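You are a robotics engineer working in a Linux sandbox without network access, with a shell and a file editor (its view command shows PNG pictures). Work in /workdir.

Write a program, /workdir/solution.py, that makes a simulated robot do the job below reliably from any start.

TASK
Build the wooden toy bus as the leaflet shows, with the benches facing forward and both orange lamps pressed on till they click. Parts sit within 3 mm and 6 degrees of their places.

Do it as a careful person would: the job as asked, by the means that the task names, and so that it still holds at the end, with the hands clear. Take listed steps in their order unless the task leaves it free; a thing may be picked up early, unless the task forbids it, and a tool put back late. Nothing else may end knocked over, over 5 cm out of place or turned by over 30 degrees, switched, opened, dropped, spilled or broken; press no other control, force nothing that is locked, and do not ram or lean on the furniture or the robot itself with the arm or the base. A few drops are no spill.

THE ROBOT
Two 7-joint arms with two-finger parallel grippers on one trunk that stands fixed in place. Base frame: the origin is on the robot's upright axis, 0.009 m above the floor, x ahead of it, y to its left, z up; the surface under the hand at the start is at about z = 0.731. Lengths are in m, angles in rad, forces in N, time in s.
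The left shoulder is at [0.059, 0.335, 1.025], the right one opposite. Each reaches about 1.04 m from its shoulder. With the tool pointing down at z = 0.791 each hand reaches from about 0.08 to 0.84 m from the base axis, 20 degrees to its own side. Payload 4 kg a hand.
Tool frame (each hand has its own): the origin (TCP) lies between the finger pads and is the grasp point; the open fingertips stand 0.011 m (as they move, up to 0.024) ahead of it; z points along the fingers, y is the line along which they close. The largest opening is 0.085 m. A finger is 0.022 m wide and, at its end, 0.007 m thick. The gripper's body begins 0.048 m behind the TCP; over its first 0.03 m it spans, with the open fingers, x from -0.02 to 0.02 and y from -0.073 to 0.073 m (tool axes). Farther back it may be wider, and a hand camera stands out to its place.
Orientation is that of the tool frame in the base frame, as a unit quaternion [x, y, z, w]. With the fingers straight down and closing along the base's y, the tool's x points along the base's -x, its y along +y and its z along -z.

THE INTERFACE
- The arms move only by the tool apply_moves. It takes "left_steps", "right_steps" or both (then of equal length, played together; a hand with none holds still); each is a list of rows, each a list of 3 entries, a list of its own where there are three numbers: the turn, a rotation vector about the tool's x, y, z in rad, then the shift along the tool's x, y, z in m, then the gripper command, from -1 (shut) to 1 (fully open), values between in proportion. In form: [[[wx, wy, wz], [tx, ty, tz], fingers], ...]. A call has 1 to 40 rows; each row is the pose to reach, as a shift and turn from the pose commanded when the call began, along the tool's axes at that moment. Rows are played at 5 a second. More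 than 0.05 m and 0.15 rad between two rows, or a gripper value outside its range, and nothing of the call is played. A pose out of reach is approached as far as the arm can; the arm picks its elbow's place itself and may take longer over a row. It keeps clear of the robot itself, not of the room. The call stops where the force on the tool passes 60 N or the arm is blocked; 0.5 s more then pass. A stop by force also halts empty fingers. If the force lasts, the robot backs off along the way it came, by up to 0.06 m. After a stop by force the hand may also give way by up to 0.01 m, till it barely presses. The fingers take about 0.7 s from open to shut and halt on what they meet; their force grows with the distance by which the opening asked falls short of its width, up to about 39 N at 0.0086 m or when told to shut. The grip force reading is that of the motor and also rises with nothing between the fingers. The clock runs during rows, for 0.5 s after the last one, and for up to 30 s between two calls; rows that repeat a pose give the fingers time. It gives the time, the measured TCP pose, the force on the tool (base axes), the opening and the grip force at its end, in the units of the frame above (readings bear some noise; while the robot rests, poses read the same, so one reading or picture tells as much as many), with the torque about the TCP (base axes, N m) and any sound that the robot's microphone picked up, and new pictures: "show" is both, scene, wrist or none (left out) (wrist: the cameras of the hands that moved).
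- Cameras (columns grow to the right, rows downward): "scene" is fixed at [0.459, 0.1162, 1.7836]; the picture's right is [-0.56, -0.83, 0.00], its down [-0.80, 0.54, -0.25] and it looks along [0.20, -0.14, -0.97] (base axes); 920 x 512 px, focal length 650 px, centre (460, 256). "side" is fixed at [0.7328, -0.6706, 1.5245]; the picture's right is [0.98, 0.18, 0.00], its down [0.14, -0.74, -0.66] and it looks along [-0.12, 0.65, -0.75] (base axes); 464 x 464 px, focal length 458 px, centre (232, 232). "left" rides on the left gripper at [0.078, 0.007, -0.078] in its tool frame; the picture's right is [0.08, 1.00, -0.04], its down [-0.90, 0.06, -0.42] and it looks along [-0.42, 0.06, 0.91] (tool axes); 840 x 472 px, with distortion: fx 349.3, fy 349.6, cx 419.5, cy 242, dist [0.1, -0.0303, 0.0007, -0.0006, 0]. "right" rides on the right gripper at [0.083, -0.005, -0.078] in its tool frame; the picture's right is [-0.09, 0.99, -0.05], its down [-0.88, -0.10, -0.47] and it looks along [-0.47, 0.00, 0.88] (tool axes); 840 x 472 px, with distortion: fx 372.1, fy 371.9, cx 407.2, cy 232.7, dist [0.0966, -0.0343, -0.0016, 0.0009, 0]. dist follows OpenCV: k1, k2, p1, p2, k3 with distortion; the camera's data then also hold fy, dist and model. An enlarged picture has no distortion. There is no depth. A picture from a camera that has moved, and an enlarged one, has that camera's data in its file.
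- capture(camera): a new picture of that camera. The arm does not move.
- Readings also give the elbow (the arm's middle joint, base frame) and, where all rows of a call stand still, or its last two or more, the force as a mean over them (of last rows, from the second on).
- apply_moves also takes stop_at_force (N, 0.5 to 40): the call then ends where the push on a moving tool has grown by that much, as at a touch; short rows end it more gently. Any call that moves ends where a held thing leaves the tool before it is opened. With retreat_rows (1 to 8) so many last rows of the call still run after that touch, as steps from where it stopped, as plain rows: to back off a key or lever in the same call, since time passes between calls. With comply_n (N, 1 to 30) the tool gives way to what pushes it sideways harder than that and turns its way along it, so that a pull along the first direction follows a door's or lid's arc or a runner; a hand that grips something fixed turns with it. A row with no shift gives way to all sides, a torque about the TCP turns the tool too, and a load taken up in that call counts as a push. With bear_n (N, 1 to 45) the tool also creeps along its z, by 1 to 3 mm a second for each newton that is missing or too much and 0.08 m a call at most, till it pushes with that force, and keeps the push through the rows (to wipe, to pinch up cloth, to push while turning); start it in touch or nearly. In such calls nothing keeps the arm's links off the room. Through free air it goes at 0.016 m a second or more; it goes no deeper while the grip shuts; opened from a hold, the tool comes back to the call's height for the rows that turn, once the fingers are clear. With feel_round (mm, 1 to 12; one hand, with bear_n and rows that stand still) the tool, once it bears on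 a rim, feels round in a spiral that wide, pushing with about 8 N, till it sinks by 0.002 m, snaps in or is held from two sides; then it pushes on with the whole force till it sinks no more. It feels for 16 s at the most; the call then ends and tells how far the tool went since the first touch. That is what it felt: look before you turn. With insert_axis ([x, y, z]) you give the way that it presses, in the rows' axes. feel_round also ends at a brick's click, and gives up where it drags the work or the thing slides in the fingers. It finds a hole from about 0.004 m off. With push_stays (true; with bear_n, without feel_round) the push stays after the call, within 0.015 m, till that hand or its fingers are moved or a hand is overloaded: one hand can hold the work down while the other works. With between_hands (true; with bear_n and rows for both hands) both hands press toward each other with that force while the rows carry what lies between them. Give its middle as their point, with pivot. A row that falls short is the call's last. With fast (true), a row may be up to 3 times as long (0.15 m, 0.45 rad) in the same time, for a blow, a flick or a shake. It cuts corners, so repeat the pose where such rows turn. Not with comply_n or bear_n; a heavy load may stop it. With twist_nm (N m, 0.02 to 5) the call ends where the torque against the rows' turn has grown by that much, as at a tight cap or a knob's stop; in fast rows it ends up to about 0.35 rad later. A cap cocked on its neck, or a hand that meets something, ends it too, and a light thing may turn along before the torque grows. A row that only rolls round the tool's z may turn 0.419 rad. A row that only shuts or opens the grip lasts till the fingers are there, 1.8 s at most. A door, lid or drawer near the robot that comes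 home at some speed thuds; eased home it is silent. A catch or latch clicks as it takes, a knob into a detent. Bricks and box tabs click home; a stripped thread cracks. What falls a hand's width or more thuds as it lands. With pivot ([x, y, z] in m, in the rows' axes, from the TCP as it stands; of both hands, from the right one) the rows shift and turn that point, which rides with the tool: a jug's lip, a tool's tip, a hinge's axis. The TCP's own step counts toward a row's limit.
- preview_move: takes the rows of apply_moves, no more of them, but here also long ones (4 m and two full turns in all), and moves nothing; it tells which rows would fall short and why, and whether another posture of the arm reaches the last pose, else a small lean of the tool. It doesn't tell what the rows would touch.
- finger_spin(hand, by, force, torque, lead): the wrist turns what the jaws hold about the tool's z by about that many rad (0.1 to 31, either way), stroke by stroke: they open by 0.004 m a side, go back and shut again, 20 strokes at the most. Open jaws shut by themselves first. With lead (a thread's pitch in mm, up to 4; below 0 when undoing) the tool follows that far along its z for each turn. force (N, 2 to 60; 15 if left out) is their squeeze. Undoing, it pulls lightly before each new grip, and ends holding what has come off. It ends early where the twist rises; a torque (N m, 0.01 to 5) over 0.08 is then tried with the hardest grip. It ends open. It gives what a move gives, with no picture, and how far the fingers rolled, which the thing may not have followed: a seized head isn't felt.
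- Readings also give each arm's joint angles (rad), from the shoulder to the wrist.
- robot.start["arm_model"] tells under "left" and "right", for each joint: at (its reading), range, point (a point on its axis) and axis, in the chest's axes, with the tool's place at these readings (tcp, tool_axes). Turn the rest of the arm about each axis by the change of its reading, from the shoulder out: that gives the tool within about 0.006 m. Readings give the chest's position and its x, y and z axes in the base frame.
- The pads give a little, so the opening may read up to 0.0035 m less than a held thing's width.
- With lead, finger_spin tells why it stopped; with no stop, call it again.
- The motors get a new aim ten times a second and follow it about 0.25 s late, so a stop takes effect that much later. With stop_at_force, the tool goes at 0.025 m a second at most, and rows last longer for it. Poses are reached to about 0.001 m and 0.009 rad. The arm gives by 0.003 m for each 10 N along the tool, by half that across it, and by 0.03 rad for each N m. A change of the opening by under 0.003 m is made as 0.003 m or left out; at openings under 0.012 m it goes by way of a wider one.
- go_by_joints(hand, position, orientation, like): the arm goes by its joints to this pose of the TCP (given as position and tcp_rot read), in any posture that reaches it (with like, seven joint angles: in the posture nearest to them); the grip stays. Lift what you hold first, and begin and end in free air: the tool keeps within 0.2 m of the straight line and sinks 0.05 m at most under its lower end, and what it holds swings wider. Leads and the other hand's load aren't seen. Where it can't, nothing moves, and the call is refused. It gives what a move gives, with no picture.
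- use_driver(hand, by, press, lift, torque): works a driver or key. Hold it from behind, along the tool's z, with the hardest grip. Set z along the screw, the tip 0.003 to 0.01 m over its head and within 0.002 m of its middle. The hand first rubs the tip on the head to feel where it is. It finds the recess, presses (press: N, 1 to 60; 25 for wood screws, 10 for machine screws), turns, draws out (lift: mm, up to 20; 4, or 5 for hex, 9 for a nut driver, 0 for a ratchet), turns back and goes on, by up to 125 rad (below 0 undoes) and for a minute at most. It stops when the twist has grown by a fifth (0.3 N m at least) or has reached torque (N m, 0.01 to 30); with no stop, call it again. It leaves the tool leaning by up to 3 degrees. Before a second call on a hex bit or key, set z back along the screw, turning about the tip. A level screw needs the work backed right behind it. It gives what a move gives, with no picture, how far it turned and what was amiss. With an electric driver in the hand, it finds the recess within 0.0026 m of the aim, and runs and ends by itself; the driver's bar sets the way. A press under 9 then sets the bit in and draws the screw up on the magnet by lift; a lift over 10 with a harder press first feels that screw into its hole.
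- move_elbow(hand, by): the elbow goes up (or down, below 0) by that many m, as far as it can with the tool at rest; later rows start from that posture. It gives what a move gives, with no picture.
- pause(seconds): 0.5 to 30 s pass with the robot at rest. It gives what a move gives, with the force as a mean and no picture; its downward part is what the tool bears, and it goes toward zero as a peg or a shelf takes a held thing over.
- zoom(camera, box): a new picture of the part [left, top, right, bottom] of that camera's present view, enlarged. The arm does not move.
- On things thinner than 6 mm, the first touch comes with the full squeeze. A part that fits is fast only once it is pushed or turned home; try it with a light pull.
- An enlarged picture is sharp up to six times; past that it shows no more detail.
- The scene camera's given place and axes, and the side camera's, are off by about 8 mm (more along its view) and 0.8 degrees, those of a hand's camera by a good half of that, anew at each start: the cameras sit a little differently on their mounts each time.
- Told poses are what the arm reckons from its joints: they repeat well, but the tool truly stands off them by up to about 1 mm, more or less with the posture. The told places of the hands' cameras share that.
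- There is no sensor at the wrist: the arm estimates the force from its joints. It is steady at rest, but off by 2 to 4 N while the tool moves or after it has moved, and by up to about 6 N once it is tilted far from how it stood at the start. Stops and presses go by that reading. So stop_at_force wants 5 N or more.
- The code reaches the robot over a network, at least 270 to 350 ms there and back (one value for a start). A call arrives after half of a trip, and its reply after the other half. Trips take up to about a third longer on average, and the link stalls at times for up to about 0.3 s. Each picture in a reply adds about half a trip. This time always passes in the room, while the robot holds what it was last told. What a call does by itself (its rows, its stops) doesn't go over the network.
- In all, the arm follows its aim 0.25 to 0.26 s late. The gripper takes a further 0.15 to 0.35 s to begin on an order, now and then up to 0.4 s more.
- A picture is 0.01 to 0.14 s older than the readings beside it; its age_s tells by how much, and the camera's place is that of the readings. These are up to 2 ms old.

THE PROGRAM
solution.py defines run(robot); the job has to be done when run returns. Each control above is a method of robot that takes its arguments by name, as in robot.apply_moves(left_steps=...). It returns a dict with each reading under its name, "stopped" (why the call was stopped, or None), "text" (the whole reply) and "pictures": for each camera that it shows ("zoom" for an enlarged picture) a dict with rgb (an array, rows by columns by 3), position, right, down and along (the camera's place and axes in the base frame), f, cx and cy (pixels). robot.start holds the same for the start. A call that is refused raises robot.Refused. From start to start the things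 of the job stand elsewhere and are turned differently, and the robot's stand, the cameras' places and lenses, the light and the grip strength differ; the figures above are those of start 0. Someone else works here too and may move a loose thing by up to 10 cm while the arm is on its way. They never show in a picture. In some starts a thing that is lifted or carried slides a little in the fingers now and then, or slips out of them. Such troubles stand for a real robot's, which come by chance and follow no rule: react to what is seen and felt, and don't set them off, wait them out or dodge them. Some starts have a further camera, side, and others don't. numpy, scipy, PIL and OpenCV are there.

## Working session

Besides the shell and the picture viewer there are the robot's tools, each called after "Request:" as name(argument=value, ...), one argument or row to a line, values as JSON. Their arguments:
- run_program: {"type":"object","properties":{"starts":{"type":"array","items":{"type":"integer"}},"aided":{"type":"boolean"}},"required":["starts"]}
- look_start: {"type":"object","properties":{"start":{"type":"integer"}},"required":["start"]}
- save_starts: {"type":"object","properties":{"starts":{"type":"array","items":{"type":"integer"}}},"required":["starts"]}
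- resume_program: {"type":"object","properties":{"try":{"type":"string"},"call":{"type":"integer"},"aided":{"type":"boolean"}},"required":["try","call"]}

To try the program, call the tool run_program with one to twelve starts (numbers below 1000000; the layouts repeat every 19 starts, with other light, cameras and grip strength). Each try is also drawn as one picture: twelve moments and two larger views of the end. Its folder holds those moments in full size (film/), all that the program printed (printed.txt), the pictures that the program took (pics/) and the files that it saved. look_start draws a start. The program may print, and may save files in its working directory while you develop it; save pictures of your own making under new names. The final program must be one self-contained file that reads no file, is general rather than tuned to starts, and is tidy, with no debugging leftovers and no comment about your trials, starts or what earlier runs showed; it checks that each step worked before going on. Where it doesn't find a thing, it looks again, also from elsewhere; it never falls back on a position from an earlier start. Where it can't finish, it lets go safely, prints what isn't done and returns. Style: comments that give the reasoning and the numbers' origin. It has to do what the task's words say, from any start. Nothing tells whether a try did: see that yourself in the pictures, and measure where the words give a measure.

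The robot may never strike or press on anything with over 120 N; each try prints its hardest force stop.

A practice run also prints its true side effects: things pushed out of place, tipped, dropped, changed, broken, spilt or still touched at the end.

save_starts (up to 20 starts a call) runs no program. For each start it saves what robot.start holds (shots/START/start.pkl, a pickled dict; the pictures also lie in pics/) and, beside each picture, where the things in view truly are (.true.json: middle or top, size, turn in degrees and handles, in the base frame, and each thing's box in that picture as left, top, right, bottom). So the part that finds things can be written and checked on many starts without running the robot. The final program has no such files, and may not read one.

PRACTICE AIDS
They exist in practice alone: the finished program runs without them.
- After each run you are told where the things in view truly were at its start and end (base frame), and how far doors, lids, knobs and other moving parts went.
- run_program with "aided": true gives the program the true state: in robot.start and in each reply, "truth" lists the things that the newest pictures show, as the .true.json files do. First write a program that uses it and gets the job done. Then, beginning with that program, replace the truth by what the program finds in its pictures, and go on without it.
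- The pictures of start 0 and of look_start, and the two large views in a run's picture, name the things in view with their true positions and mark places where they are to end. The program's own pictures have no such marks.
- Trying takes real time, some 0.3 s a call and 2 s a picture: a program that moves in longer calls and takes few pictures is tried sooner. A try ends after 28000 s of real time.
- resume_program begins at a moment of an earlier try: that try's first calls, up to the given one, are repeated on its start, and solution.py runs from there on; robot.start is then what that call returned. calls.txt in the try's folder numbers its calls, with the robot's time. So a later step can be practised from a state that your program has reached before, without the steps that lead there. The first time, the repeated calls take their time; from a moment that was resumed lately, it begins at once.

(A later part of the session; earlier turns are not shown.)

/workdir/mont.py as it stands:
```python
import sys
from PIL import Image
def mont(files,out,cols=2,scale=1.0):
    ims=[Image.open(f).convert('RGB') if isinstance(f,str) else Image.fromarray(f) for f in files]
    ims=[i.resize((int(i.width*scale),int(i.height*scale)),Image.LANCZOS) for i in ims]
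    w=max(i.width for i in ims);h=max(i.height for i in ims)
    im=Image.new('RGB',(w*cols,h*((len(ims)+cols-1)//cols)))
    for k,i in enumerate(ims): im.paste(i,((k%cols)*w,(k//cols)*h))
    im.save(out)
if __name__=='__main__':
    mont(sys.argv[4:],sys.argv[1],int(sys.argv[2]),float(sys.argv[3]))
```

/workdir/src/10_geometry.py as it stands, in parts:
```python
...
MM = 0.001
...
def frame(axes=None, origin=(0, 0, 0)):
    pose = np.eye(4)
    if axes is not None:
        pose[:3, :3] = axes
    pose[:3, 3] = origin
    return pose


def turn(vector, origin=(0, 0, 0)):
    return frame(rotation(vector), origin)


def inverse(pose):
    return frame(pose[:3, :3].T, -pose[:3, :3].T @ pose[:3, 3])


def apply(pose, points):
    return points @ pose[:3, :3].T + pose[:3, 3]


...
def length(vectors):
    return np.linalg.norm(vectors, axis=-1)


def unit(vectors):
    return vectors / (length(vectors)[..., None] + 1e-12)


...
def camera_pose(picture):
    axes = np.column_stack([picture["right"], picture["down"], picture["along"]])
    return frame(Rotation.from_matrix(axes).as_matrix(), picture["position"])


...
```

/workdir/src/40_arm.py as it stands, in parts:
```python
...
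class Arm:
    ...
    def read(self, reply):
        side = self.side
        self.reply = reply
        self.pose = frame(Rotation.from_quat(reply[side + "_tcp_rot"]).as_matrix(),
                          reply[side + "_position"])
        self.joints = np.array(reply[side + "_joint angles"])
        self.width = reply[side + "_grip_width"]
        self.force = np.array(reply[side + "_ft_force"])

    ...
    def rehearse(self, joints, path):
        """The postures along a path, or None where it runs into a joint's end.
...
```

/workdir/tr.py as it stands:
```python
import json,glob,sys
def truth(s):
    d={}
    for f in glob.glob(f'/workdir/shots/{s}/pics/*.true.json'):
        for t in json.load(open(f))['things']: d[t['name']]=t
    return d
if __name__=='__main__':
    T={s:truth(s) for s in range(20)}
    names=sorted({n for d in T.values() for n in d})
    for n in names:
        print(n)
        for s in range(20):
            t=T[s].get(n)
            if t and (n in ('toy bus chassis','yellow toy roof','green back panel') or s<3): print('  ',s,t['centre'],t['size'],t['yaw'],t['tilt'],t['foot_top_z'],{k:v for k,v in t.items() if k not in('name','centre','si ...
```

Request:
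run_program(
  starts=[9],
  aided=true,
)

```text
start 9: the program ran to its end; ended at 532 s after 205 calls; force stops 1, the hardest at 60 N; side effects: none; picture: runs/005_start9/film.png
truly, at the start (base frame, m): toy bus chassis middle [0.52, 0.214, 0.783], turned -77.0 degrees; green toy bench middle [0.347, 0.548, 0.768], turned -141.0 degrees; red toy bench middle [0.643, 0.477, 0.768], turned 59.0 degrees; blue toy bench middle [0.382, 0.343, 0.768], turned -166.0 degrees; yellow toy bench middle [0.393, 0.447, 0.768], turned -85.0 degrees; blue toy bonnet middle [0.581, 0.025, 0.764], turned 154.0 degrees; green back panel middle [0.482, 0.641, 0.803], turned -164.0 degrees; white windscreen frame middle [0.493, 0.603, 0.803], turned -164.0 degrees; orange toy ladder middle [0.503, 0.564, 0.806], turned -164.0 degrees; silver toy grille middle [0.514, 0.526, 0.778], turned -164.0 degrees; red roof sign middle [0.525, 0.488, 0.774], turned -164.0 degrees; yellow toy roof middle [0.683, 0.263, 0.758], turned -69.0 degrees; red toy drum middle [0.419, 0.137, 0.763], turned -178.0 degrees; brown toy trunk middle [0.689, -0.029, 0.763], turned 163.0 degrees; toy coffee bale middle [0.573, -0.148, 0.765], turned 81.0 degrees; silver toy churn middle [0.522, -0.025, 0.768], turned -145.0 degrees
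truly, at the end (base frame, m): toy bus chassis middle [0.52, 0.214, 0.783], turned -77.0 degrees; green toy bench middle [0.347, 0.548, 0.768], turned -141.0 degrees; red toy bench middle [0.643, 0.477, 0.768], turned 59.0 degrees; blue toy bench middle [0.382, 0.343, 0.768], turned -166.0 degrees; yellow toy bench middle [0.393, 0.447, 0.768], turned -85.0 degrees; blue toy bonnet middle [0.581, 0.025, 0.764], turned 154.0 degrees; green back panel middle [0.482, 0.641, 0.803], turned -164.0 degrees; white windscreen frame middle [0.492, 0.603, 0.803], turned -164.0 degrees; orange toy ladder middle [0.504, 0.565, 0.806], turned -164.0 degrees; silver toy grille middle [0.514, 0.526, 0.778], turned -164.0 degrees; red roof sign middle [0.525, 0.488, 0.774], turned -164.0 degrees; yellow toy roof middle [0.683, 0.263, 0.758], turned -69.0 degrees; red toy drum middle [0.419, 0.137, 0.763], turned -178.0 degrees; brown toy trunk middle [0.689, -0.029, 0.763], turned 163.0 degrees; toy coffee bale middle [0.573, -0.148, 0.765], turned 81.0 degrees; silver toy churn middle [0.522, -0.025, 0.768], turned -145.0 degrees
.01  1.95 -1.23  1.44 -0.75] 0.01 [ 0.3   0.1   0.1  -1.77  4.78  1.79] None
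carry 0.01 None
carry 0.01 None
carry 0.04 None
carry 0.01 None
carry 0.01 None
carry 0.01 None
down -0.6000000000000449 [-1.7  1.5 -2.1] None
swing 4.0 2.5 [-0.89  0.09  0.08  1.85 -0.01  1.2  -0.67] 0.08 [ 0.2   0.2  -0.1  -4.29 -1.26 -2.93] None
swing 41.4 3.0 [-0.31  0.48  0.03  1.44 -0.01  1.22  0.07] 0.03 [ 0.2  -0.3   0.1   0.28 -1.98  4.51] None
red roof sign 0.0077
swing 17.9 4.4 [-0.05  0.43 -0.02  1.96 -1.32  1.36 -0.77] 0.02 [ 0.1   0.3  -0.2  -0.52  0.83 -1.15] None
carry 0.01 None
carry 0.01 None
carry 0.04 None
down 0.09999999999998899 [-2.   0.9  2.3] None
swing 2.1 1.3 [-0.41  0.49  0.01  1.43 -0.    1.22  0.13] 0.0 [-0.4   0.2  -0.2  -0.56  3.96 -1.71] None
silver toy grille 0.0
swing 33.1 0.7 [-0.05  0.43 -0.02  1.96 -1.32  1.36 -0.77] 0.02 [ 0.3   0.1  -0.3   0.62  1.97 -0.32] None
carry 0.01 None
carry 0.01 None
carry 0.03 None
down 24.89999999999992 [-1.2  0.   2.1] stopped in row 3 (left hand): the force on the tool changed by as much as was asked; the commanded pose now lies on the row's line, as far along as the tool got
swing 1.5 0.9 [-0.5   0.51 -0.01  1.4  -0.    1.23  0.21] 0.01 [ 0.2  -0.2   0.4   1.42  4.24 -1.71] None
orange toy ladder 0.0077
swing 31.3 1.2 [-0.05  0.43 -0.02  1.96 -1.32  1.36 -0.77] 0.02 [ 0.3   0.1  -0.2   0.62  1.97 -0.32] None
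carry 0.01 None
carry 0.01 None
carry 0.02 None
down 0.39999999999995595 [-3.1  0.9  3.1] None
swing 2.0 1.3 [-0.56  0.53  0.01  1.36 -0.01  1.25  0.29] 0.01 [-0.3   0.9   0.3   1.98  0.28 -1.71] None
white windscreen frame 0.0077
swing 32.4 1.2 [-0.05  0.43 -0.02  1.96 -1.32  1.36 -0.77] 0.02 [ 0.1   0.1  -0.1   0.62  1.97 -0.32] None
carry 0.02 None
carry 0.01 None
carry 0.02 None
down 0.09999999999998899 [-0.1  0.4  1.5] None
swing 1.3 0.7 [-0.63  0.56  0.01  1.3  -0.    1.28  0.36] 0.01 [-0.5  -0.5   0.1  -1.42 -4.24  0.27] None
green back panel 0.0077
swing 30.6 0.9 [-0.05  0.43 -0.02  1.96 -1.32  1.36 -0.77] 0.02 [ 0.1   0.   -0.1   0.62  1.97 -0.32] None
carry 0.02 None
carry 0.01 None
carry 0.03 None
down 4.2999999999999705 [0.3 1.9 1.2] stopped in row 4 (left hand): the force on the tool changed by as much as was asked; the commanded pose now lies on the row's line, as far along as the tool got
swing 4.6 1.8 [ 0.06  0.23 -0.02  1.68  0.    1.23 -0.08] 0.02 [ 0.4  0.4 -0.4 -0.  -2.   2. ] None
swing 6.6 3.6 [ 0.04  0.23 -0.04  1.69  0.01  1.23  1.48] 0.04 [ 0.2   0.1  -0.3   0.    2.83 -5.66] None
```

```bash
cd /workdir; sed -n '1p;19,72p' runs/005_start9/printed.txt | cut -c1-230; python3 -c "
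import pickle
from mont import mont
S=pickle.load(open('runs/005_start9/shots.pkl','rb'))
print([s[0] for s in S])
mont([s[2]['rgb'] for s in S if s[0].startswith(('held','own')) or s[0]=='lamp'],'pics/m.png',5,0.44)
mont([s[2]['rgb'] for s in S if s[0]=='gripper'][2:],'pics/m2.png',3,0.7)
"
```

```text
swing 9.7 5.5 [-0.87  0.09  0.1   1.86 -0.01  1.2  -0.67] 0.1 [ 0.1  -0.4  -0.1  -1.36  1.46  1.36] None
chest position: [-0.0, 0.0001, 1.0248]
chest axes: [[1.0, 0.0, 0.0], [0.0, 1.0, 0.0], [0.0, 0.0, 1.0]]
swing 25.3 8.5 [-0.31  0.63 -0.98  1.42  0.52  1.36  2.46] 0.02 [ 0.4 -0.2  0.1  0.  -2.  -2. ] None
swing 4.4 2.3 [ 0.5  -0.03 -0.09  2.4   0.93  0.4   1.74] 0.09 [ 0.66 -0.2  -0.68  0.59 -1.39 -1.91] None
swing 4.3 2.2 [ 0.24  0.43  0.01  1.47 -0.    1.24  1.41] 0.01 [ 0.75 -0.21  0.1  -2.83  0.1   4.19] None
swing 3.1 1.5 [ 0.67  0.71 -0.01  1.19  0.41  1.55  0.89] 0.01 [ 0.09  0.62 -0.08  3.77 -2.56  1.58] None
swing 4.5 2.4 [ 0.27  0.42  0.03  1.49 -0.01  1.24 -0.1 ] 0.03 [-0.05 -0.39 -0.1  -3.85  2.28 -1.54] None
no posture
swing 5.9 3.1 [ 0.28  0.43  0.04  1.46 -0.01  1.24 -1.6 ] 0.04 [ 0.15  0.11  0.1  -2.81  0.3   2.99] None
swing 3.4 1.7 [-0.24  0.6   0.01  1.39 -0.46  1.41 -0.98] 0.01 [ 0.   -0.17  0.22  0.11  1.4  -0.78] None
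swing 10.8 5.2 [ 0.26  0.51 -0.04  1.69  0.02  0.94  1.84] 0.04 [0.6  0.2  0.4  1.75 0.96 1.15] None
0 0 [-0.91 -0.5  -0.2  -1.43 -5.48 -4.23] [-2.6  1.1 -0.9]
0 1 [0.59 0.3  0.4  0.03 4.39 2.98] [-2.5  0.6 -0.4]
0 2 [ 0.09  0.1  -0.2   0.03  4.39  2.98] [-3.2  1.4 -0.6]
1 0 [-0.56 -0.14 -0.1   3.08 -3.69 -4.33] [-0.8  1.1  0.1]
1 1 [ 0.64 -0.44 -0.2  -5.04 -1.25 -4.35] [ 0.2  0.7 -0.7]
1 2 [-0.36  0.16 -0.3   3.05 -3.73  4.6 ] [-0.4  0.3 -0.8]
2 0 [ 0.57  0.16  0.5  -6.33  0.23 -2.38] [-0.3  1.  -1.8]
2 1 [-0.63  0.36 -0.1   3.54 -1.18  4.82] [ 0.3  0.6 -1.3]
2 2 [ 0.17  0.16 -0.1   4.37  1.45 -2.39] [ 0.1  0.7 -1.6]
3 0 [-0.4  -0.12 -0.2  -4.15  5.85  1.67] [-1.6  2.6  0.6]
3 1 [ 0.8  -0.62 -0.5   2.63 -6.39  2.64] [-2.5  0.9  0.2]
3 2 [-0.5  -0.22  0.4  -4.17  5.84 -7.27] [-1.2  0.8 -0.5]
4 0 [0.51 0.35 0.4  0.52 2.89 1.24] [-2.3  1.5  0. ]
4 1 [-1.19 -0.25 -0.1  -0.87 -7.01  1.27] [-2.4  1.6 -0.3]
4 2 [0.61 0.65 0.2  0.52 2.89 1.24] [-2.5  1.2 -0.7]
swing 4.0 2.5 [-0.87  0.09  0.09  1.86 -0.01  1.2   1.61] 0.09 [ 0.3  -0.1  -0.3  -1.26 -3.8  -0.62] None
swing 83.8 5.8 [ 0.93  0.44 -0.07  1.78  0.52  0.39  2.43] 0.08 [ 0.07  0.28  0.32 -0.1  -1.   -3.31] None
swing 14.3 7.7 [ 0.6   0.62  0.01  1.36 -0.51  0.91 -1.96] 0.01 [-0.11  0.22  0.12 -0.14  3.09 -2.88] None
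swing 9.3 5.2 [ 1.11  0.44  0.02  2.12 -1.06 -0.34  0.72] 0.02 [ 0.09 -0.22  0.01 -3.1  -2.37 -1.84] None
swing 4.5 2.3 [ 0.55  0.52 -0.02  1.65 -0.7   0.64  1.29] 0.02 [-0.42  0.2   0.07  2.75  3.56  5.28] None
swing 12.4 6.8 [ 1.31  0.73  0.95  1.29 -0.8   1.11 -2.46] 0.05 [ 0.08 -0.61  0.    2.73  2.42 -3.91] None
swing 4.5 2.4 [ 0.34  0.85 -0.01  1.12  0.16  1.37 -2.53] 0.0 [ 0.09  0.67  0.01 -2.79  1.74 -0.3 ] None
{'centre': array([ 0.56, -0.24,  0.75]), 'yaw': np.float64(-164.0350138358978), 'foot_top_z': [0.747, 0.763]}
swing 15.1 8.7 [ 0.25  0.24 -0.07  2.24  0.74  0.25  2.13] 0.07 [-0.5  -0.08 -0.03 -1.94  1.11 -0.49] None
swing 11.2 6.4 [-0.15  0.61  0.02  1.52 -0.45  1.14 -1.16] 0.02 [ 0.13  0.22  0.49  1.32  0.66 -2.41] None
swing 4.3 2.4 [ 0.18  0.53 -0.01  1.53  0.01  1.08 -0.24] 0.01 [ 0.27 -0.26 -0.5  -2.    0.04  2.4 ] None
swing 5.9 3.2 [ 0.23  0.58 -0.02  1.45  0.11  1.14  1.26] 0.02 [-0.21 -0.42  0.03 -5.26 -3.57  0.53] None
swing 4.1 2.1 [ 0.6   0.62 -0.05  1.52  0.53  0.65  2.14] 0.05 [ 0.15  0.1  -0.13 -1.44 -2.76 -2.43] None
swing 12.5 7.0 [ 0.21  0.94  0.03  0.83 -0.44  1.33 -1.63] 0.03 [-0.22  0.3  -0.01 -0.04 -1.31  0.08] None
swing 4.9 2.8 [ 0.45  1.07 -0.01  0.43  0.    1.64 -0.49] 0.01 [ 0.01 -0.38  0.3  -4.    0.08 -3.6 ] None
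no posture
swing 8.7 5.2 [ 0.5   0.32 -0.06  2.06  0.72  0.42  1.96] 0.06 [-0.25  0.1   0.17 -0.99 -0.83  3.88] None
swing 11.1 6.6 [ 0.03  0.61  0.03  1.46 -0.46  1.11 -1.34] 0.03 [-0.02 -0.4   0.19  5.75  0.7   4.8 ] None
swing 4.3 2.4 [ 0.33  0.61 -0.03  1.36  0.02  1.18 -0.4 ] 0.03 [-0.29 -0.08 -0.4  -2.    0.04 -5.6 ] None
swing 6.0 3.3 [ 0.37  0.67 -0.04  1.24  0.12  1.27  1.11] 0.04 [-0.37  0.27 -0.17  0.46 -3.53  1.95] None
swing 3.4 2.0 [ 0.86  0.39 -0.04  1.93  0.73  0.63  1.69] 0.04 [-0.15  0.1   0.07  2.93 -2.76 -3.38] None
swing 10.9 6.4 [ 0.28  0.55  0.01  1.58 -0.48  0.98 -1.54] 0.01 [-0.12  0.3  -0.51 -0.04 -1.31  0.08] None
swing 4.3 2.5 [ 0.58  0.63 -0.03  1.31  0.02  1.2  -0.65] 0.03 [ 0.51 -0.78  0.4   0.04  2.   -3.6 ] None
swing 6.0 3.6 [ 0.62  0.7  -0.02  1.17  0.09  1.32  0.9 ] 0.02 [ 0.13  0.07  0.43 -3.75  0.73  1.74] None
swing 4.3 2.4 [ 0.83  0.54 -0.05  1.68  0.66  0.69  1.81] 0.05 [ 0.05  0.2   0.07 -2.43 -0.83  1.44] None
swing 11.6 6.9 [ 0.34  0.7   0.02  1.3  -0.45  1.06 -1.66] 0.02 [-0.32  0.1   0.39  4.36  0.98 -3.79] None
swing 4.5 2.6 [ 0.61  0.83 -0.01  0.94  0.01  1.37 -0.66] 0.01 [ 0.01 -0.48  0.1   2.04  1.96 -1.6 ] None
swing 6.1 3.5 [ 0.63  0.93 -0.02  0.73  0.1   1.54  0.9 ] 0.02 [-0.47  0.17 -0.27  3.32  2.24  4.49] None
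['chassis', 'chassis', 'chassis', 'chassis', 'chassis', 'chassis', 'chassis', 'full', 'chassis', 'chassis', 'chassis', 'chassis', 'chassis', 'lamp', 'lamp', 'lamp', 'lamp', 'lamp', 'brown toy trunk', 'brown toy trunk', 'brown toy trunk', 'toy coffee bale', 'toy coffee bale', 'toy coffee bale', 'toy coffee bale', 'silver toy churn', 'silver toy churn', 'silver toy churn', 'silver toy churn', 'blue toy bonnet', 'blue toy bonnet', 'blue toy bonnet', 'blue toy bonnet', 'held lamp', 'held lamp', 'held lamp', 'held lamp', 'held lamp', 'own lamp', 'held red roof sign', 'held red roof sign', 'own red roof sign', 'held silver toy grille', 'held silver toy grille', 'own silver toy grille', 'held orange toy ladder', 'held orange toy ladder', 'own orange toy ladder', 'held white windscreen frame', 'held white windscreen frame', 'own white windscreen frame', 'held green back panel', 'held green back panel', 'own green back panel', 'gripper', 'gripper', 'gripper', 'gripper', 'gripper', 'gripper', 'gripper', 'gripper']
```

View /workdir/pics/m.png

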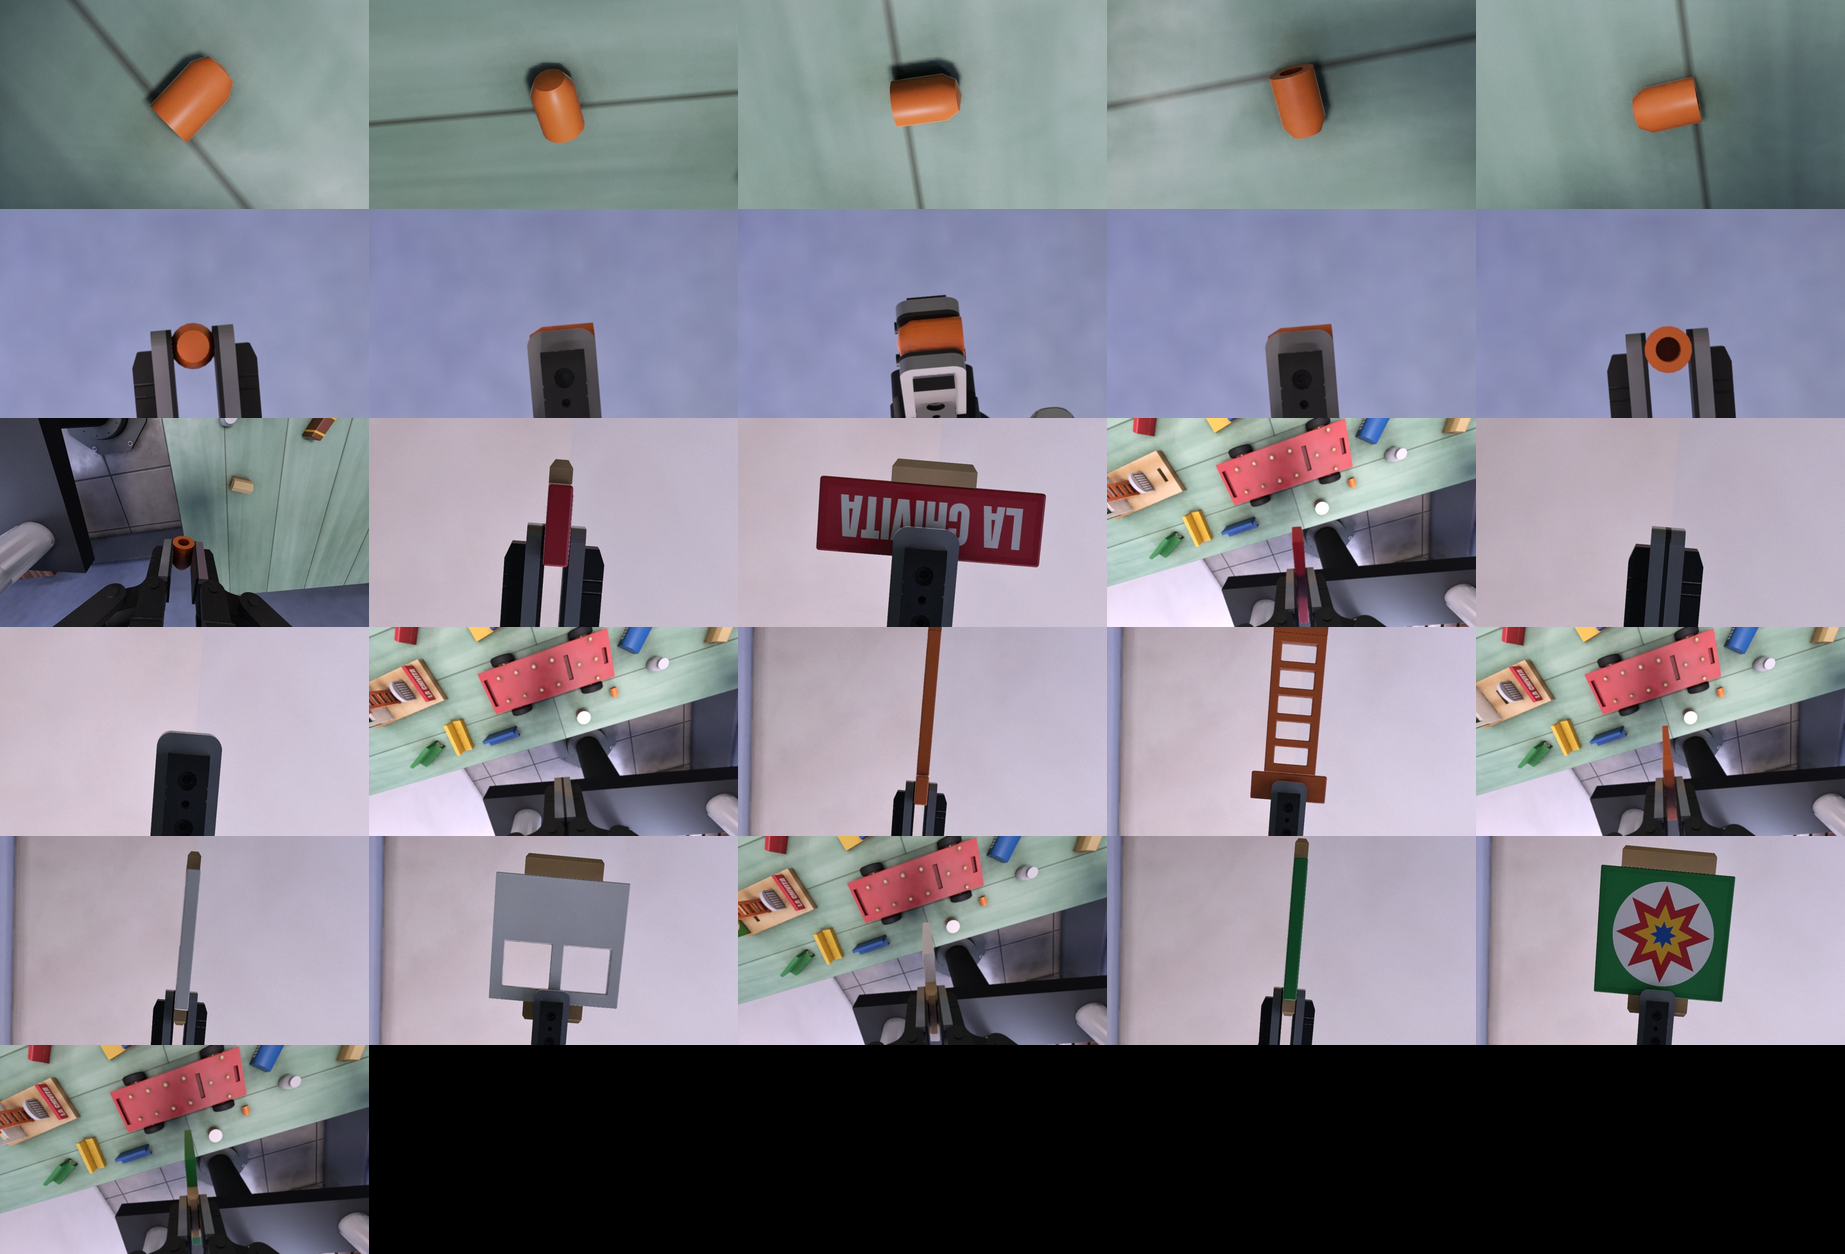

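View /workdir/pics/m2.png

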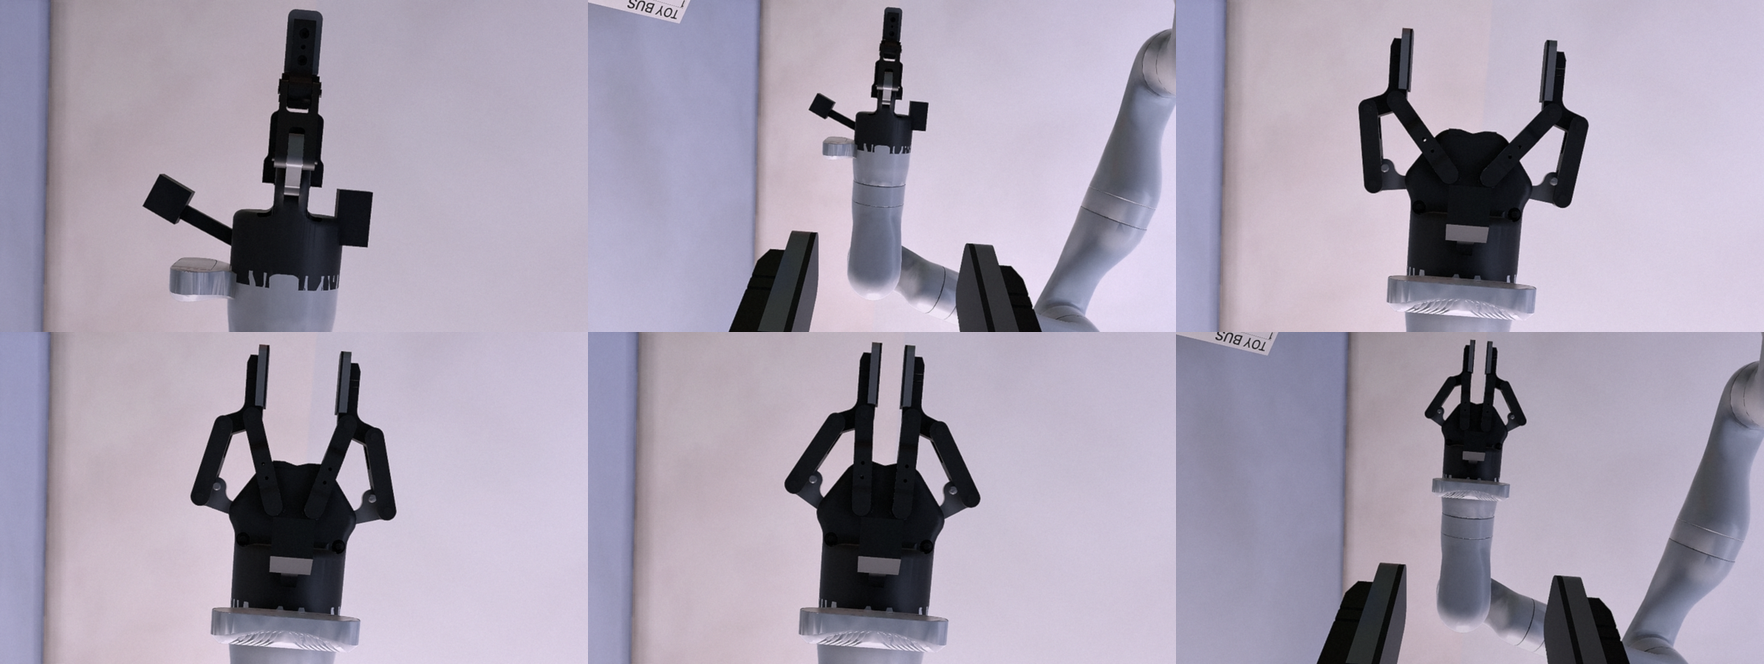

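```bash
cd /workdir
cat > src/20_shapes.py <<'E'
# ---------------------------------------------------------------------------
# Shapes: every thing is a few convex blocks. The same blocks give the edges
# that the cameras look for, tell what hides what, and serve as obstacles.
# ---------------------------------------------------------------------------

class Block:
    """A convex solid through a stack of corner rings (mm), its edges rounded by bevel."""

    def __init__(self, colour, rings, bevel=0.0):
        rings = np.array(rings, float) * MM
        self.colour, self.bevel = colour, bevel * MM
        self.corners = rings.reshape(-1, 3)
        self.middle = self.corners.mean(axis=0)
        self.radius = length(self.corners - self.middle).max()
        index = np.arange(len(self.corners)).reshape(rings.shape[:2])
        onward = np.roll(index, -1, axis=1)
        sides = np.stack([index[:-1], onward[:-1], onward[1:], index[1:]], axis=-1)
        self.faces = [index[0], index[-1], *sides.reshape(-1, 4)]
        normals, beside = [], {}
        for face in self.faces:
            a, b, c = self.corners[face[:3]]
            normal = np.cross(b - a, c - a) / MM ** 2
            normals.append(unit(normal * np.sign(normal @ (a - self.middle))))
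            for pair in zip(face, np.roll(face, -1)):
                beside.setdefault(tuple(sorted(pair)), []).append(normals[-1])
        self.normals = np.array(normals)
        self.offsets = (self.corners @ self.normals.T).max(axis=0)
        self.edges = [(*self.corners[list(pair)], *both) for pair, both in beside.items()]

    def distance(self, points):
        """Negative inside; outside never more than the true distance."""
        return (points @ self.normals.T - self.offsets).max(axis=1)

    def hides(self, points, eye):
        rays = eye - points
        near = length(np.cross(self.middle - points, unit(rays))) < self.radius
        room = self.offsets - points[near] @ self.normals.T
        rate = rays[near] @ self.normals.T + 1e-12
        enters = np.where(rate < 0, room / rate, 0).max(axis=1, initial=0)
        leaves = np.where(rate > 0, room / rate, 1).min(axis=1, initial=1)
        near[near] = enters < leaves
        return near

    def surface(self, spacing):
        """Rows of point and normal, on a grid over each face."""
        rows = []
        for face, normal in zip(self.faces, self.normals):
            corners = self.corners[face]
            along = unit(corners[1] - corners[0])
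            axes = np.array([along, np.cross(normal, along)])
            flat = (corners - corners[0]) @ axes.T
            grid = itertools.product(*(low + (high - low) * midpoints((high - low) / spacing)
                                       for low, high in zip(flat.min(axis=0), flat.max(axis=0))))
            points = corners[0] + np.array(list(grid)) @ axes
            rows += [(point, normal) for point in points[self.distance(points) < 1e-6]]
        return rows


def midpoints(count):
    count = max(1, round(count))
    return (np.arange(count) + 0.5) / count


def oblong(long, wide, z, x=0.0, y=0.0):
    return [(x + a * long / 2, y + b * wide / 2, z) for a, b in ((1, 1), (-1, 1), (-1, -1), (1, -1))]


def circle(diameter, z, x=0.0, y=0.0):
    angles = 2 * np.pi * midpoints(16 if diameter < 10 else 24)
    return [(x + diameter / 2 * np.cos(a), y + diameter / 2 * np.sin(a), z) for a in angles]


def box(colour, long, wide, low, high, x=0.0, y=0.0, bevel=0.0):
    return Block(colour, [oblong(long, wide, z, x, y) for z in (low, high)], bevel)


def turned(colour, profile, x=0.0, y=0.0):
    """A solid of revolution from (diameter, height) pairs."""
    return Block(colour, [circle(diameter, z, x, y) for diameter, z in profile])


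def prism(colour, outline, axis, low, high, bevel=0.0):
    """An outline in the two other coordinates, drawn out along an axis."""
    return Block(colour, [np.insert(np.array(outline, float), axis, end, axis=1)
                          for end in (low, high)], bevel)


class Shape:
    """Blocks, and marks (slots, holes, print) as pairs of outline and face normal."""

    def __init__(self, blocks, marks=(), spacing=2 * MM):
        self.blocks = blocks
        self.corners = np.vstack([block.corners for block in blocks])
        self.middle = (self.corners.min(axis=0) + self.corners.max(axis=0)) / 2
        self.radius = length(self.corners - self.middle).max()

        lines = [(edge, block.bevel, block.colour) for block in blocks for edge in block.edges]
        for outline, normal in marks:
            outline = np.array(outline) * MM
            lines += [((a, b, normal, normal), 0.0, "")
                      for a, b in zip(outline, np.roll(outline, 1, axis=0))]
        self.lines, bevels, colours = map(np.array, zip(*lines))
        shares = [midpoints(length(b - a) / spacing) for a, b, _, _ in self.lines]
        line = np.repeat(np.arange(len(lines)), [len(share) for share in shares])
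        a, b, left, right = self.lines[line].transpose(1, 0, 2)
        points = a + np.concatenate(shares)[:, None] * (b - a)
        # Where two blocks join there is no edge to be seen.
        free = np.minimum(self.distance(points + MM * (0.5 * left - 0.1 * right)),
                          self.distance(points + MM * (0.5 * right - 0.1 * left))) > 0
        self.line = line[free]
        self.edges = np.stack([points, unit(b - a), left, right])[:, free]
        self.bevels, self.edge_colours = bevels[self.line], colours[self.line]

        patches = [(row, block.colour) for block in blocks for row in block.surface(2 * spacing)]
        rows, colours = map(np.array, zip(*patches))
        free = self.distance(rows[:, 0] + 0.3 * MM * rows[:, 1]) > 0
        self.skin, self.skin_normals, self.skin_colours = rows[free, 0], rows[free, 1], colours[free]
        self.cloud = np.vstack([self.skin, self.edges[0, ::2], self.corners])

    def distance(self, points):
        return np.min([block.distance(points) for block in self.blocks], axis=0)


class Body:
    """A shape at a pose, in this start's size."""

    def __init__(self, shape, pose, scale=1.0):
        self.shape, self.pose, self.scale = shape, pose, scale
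        self.middle = self.world(shape.middle)
        self.radius = scale * shape.radius

    def at(self, pose):
        return Body(self.shape, pose, self.scale)

    def world(self, points):
        return apply(self.pose, self.scale * points)

    def local(self, points):
        return apply(inverse(self.pose), points) / self.scale

    def corners(self):
        return self.world(self.shape.corners)

    def cloud(self):
        return self.world(self.shape.cloud)

    def clearance(self, points):
        """How near the points come, up to 0.03 m."""
        points = self.local(points[length(points - self.middle) < self.radius + 0.03])
        return self.scale * min(
            block.distance(points[length(points - block.middle) < block.radius + 0.03])
            .min(initial=0.03) for block in self.shape.blocks)

    def hides(self, points, eye):
        hidden = np.zeros(len(points), bool)
        near = length(np.cross(self.middle - points, unit(eye - points))) < self.radius
        if near.any():
            points, eye = self.local(points[near]), self.local(eye)
            hidden[near] = np.any([block.hides(points, eye) for block in self.shape.blocks], axis=0)
        return hidden

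    def in_sight(self, points, eye, others):
        return ~np.any([body.hides(points, eye) for body in (self, *others)], axis=0)

    def edges_from(self, eye, others=()):
        """The edge points to be seen from the eye.

        Gives their numbers, their places, the outward direction across each as the eye
        sees it, and which are bold (outlines and marks; a crease may not show at all).
        """
        shape = self.shape
        points, along, left, right = shape.edges
        sight = unit(self.local(eye) - points)
        facing = np.array([(sight * side).sum(axis=1) for side in (left, right)])
        bend = (left * right).sum(axis=1)
        outline = facing[0] * facing[1] < 0
        mark = shape.edge_colours == ""
        inner = (facing.min(axis=0) > 0.15) & (mark | (bend < 0.9))
        index = np.flatnonzero(outline | inner)
        outward = unit(left + right)
        lifted = self.world(points[index] + 0.3 * MM * outward[index])
        index = index[self.in_sight(lifted, eye, others)]
        outward, bevel = outward[index], shape.bevels[index, None]
        across = unit(np.cross(along[index], sight[index]))
        across[(across * outward).sum(axis=1) < 0] *= -1
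        core = points[index] - bevel * outward * np.sqrt(2 / (1 + bend[index, None]))
        places = core + bevel * np.where(outline[index, None], across, outward)
        return index, self.world(places), across @ self.pose[:3, :3].T, (outline | mark)[index]


E
cat > src/30_vision.py <<'E'
class View:
    def __init__(self, picture, mount):
        self.rgb = picture["rgb"]
        self.told = camera_pose(picture)
        self.pose = self.told @ mount
        self.focal = picture["f"]
        self.centre = np.array([picture["cx"], picture["cy"]]) - 0.5
        self.size = np.array(self.rgb.shape[1::-1])
        self.lab = cv2.cvtColor(self.rgb.astype(np.float32) / 255, cv2.COLOR_RGB2Lab)
        self.cache = {}
        self.hands = []

    @property
    def eye(self):
        return self.pose[:3, 3]

    def project(self, points):
        seen = (points - self.eye) @ self.pose[:3, :3]
        return self.centre + self.focal * seen[..., :2] / np.maximum(seen[..., 2:], 1e-3)

    def rays(self, pixels):
        flat = (pixels - self.centre) / self.focal
        return unit(np.insert(flat, 2, 1, axis=-1) @ self.pose[:3, :3].T)

    def on_level(self, pixels, z):
        rays = self.rays(pixels)
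        return self.eye + rays * (z - self.eye[2]) / np.minimum(rays[..., 2:], -1e-3)

    def shows(self, points, border=3):
        pixels = self.project(points)
        return ((pixels >= border) & (pixels < self.size - border)).all(axis=-1)

    def sample(self, image, points):
        pixels = self.project(points).astype(np.float32)
        if not pixels.size:
            return np.zeros(pixels.shape[:-1] + image.shape[2:])
        values = cv2.remap(image, pixels.reshape(len(pixels), -1, 2), None, cv2.INTER_LINEAR,
                           borderMode=cv2.BORDER_REPLICATE)
        return values.reshape(pixels.shape[:-1] + image.shape[2:])

    def blurred(self, pixels):
        level = int(np.clip(round(np.log2(pixels)), 0, 3))
        if level not in self.cache:
            self.cache[level] = cv2.GaussianBlur(self.lab, (0, 0), 0.7 * 2 ** level)
        return self.cache[level]

    def edge_offsets(self, body, others, reach):
        index, points, across, bold = body.edges_from(self.eye, [*others, *self.hands])
        inside = self.shows(points)
        index, points, across, bold = index[inside], points[inside], across[inside], bold[inside]
        pixel = length(body.middle - self.eye) / self.focal
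        step = max(0.7 * pixel, reach / 8)
        count = max(3, round(reach / step))
        offsets = step * np.arange(-count - 2, count + 3)
        lines = points[:, None] + offsets[:, None] * across[:, None]
        profile = self.sample(self.blurred(step / pixel), lines)
        contrast = length(profile[:, 2:] - profile[:, :-2])
        before, here, after = contrast[:, :-2], contrast[:, 1:-1], contrast[:, 2:]
        offsets = offsets[2:-2] + step * 0.5 * (after - before) / np.maximum(2 * here - before - after, 1e-6)
        strength = ((here > before) & (here >= after) & (here > 2.5)) * here / (here + 10)
        best = np.arange(len(points)), np.argmax(strength * np.exp(-(offsets / (count * step)) ** 2), axis=1)
        return index, points, across, bold, offsets[best] * (strength[best] > 0), strength[best], pixel
E
cat > dev/lib.py <<'E'
import glob,pickle,sys,os
sys.path.insert(0,'/workdir')
for f in sorted(glob.glob('/workdir/src/*.py')): exec(compile(open(f).read(),f,'exec'))
from tr import truth
from mont import mont
np.set_printoptions(precision=2,suppress=True,linewidth=200)
def rectify(v,pose,xr,yr,ppm=4,ax=(0,1),grid=10):
    xs=np.arange(xr[0],xr[1],1/ppm);ys=np.arange(yr[1],yr[0],-1/ppm)
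    P=np.zeros((len(ys),len(xs),3));P[...,ax[0]]=xs*MM;P[...,ax[1]]=ys[:,None]*MM
    im=v.sample(v.rgb,apply(pose,P)).copy();o=im.copy()
    if grid:
        for x in range(-400,400,grid):
            u=int(round((x-xr[0])*ppm));cv2.line(o,(u,0),(u,len(ys)),(255,255,255) if x else (0,255,255),1)
            w=int(round((yr[1]-x)*ppm));cv2.line(o,(0,w),(len(xs),w),(255,255,255) if x else (0,255,255),1)
        im=cv2.addWeighted(im,.7,o,.3,0)
        for x in range(-400,400,2*grid):
            cv2.putText(im,str(x),(int((x-xr[0])*ppm)-8,10),0,.35,(255,255,0));cv2.putText(im,str(x),(0,int((yr[1]-x)*ppm)+3),0,.35,(255,255,0))
    return im
def overlay(v,bodies,others=(),im=None):
    im=v.rgb.copy() if im is None else im
    for b in bodies:
        i,p,a,bold=b.edges_from(v.eye,[o for o in [*others,*bodies,*v.hands] if o is not b])
        for u,bo in zip(v.project(p),bold):
            if abs(u).max()<5000: cv2.circle(im,(int(u[0]*8),int(u[1]*8)),7,(0,255,255) if bo else (255,0,255),-1,cv2.LINE_AA,3)
    return im
def tool(r,side): return frame(Rotation.from_quat(r[side+'_tcp_rot']).as_matrix(),r[side+'_position'])
E
cat > dev/t1.py <<'E'
from lib import *
S5=pickle.load(open('runs/005_start9/shots.pkl','rb'));S4=pickle.load(open('runs/004_start9/shots.pkl','rb'));T=truth(9)
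t=T['toy bus chassis'];a=rectify(View(S5[0][2],np.eye(4)),turn(np.radians(t['yaw'])*Z,[*t['centre'][:2],0.788]),(-150,150),(-70,70),5)
t=T['yellow toy roof'];b=rectify(View([s for s in S4 if s[0]=='roof'][3][2],np.eye(4)),turn(np.radians(t['yaw'])*Z,[*t['centre'][:2],0.7545]),(-150,150),(-60,60),5)
mont([a,b],'pics/m.png',1)
E
python3 dev/t1.py
```

```text
(no output)
```

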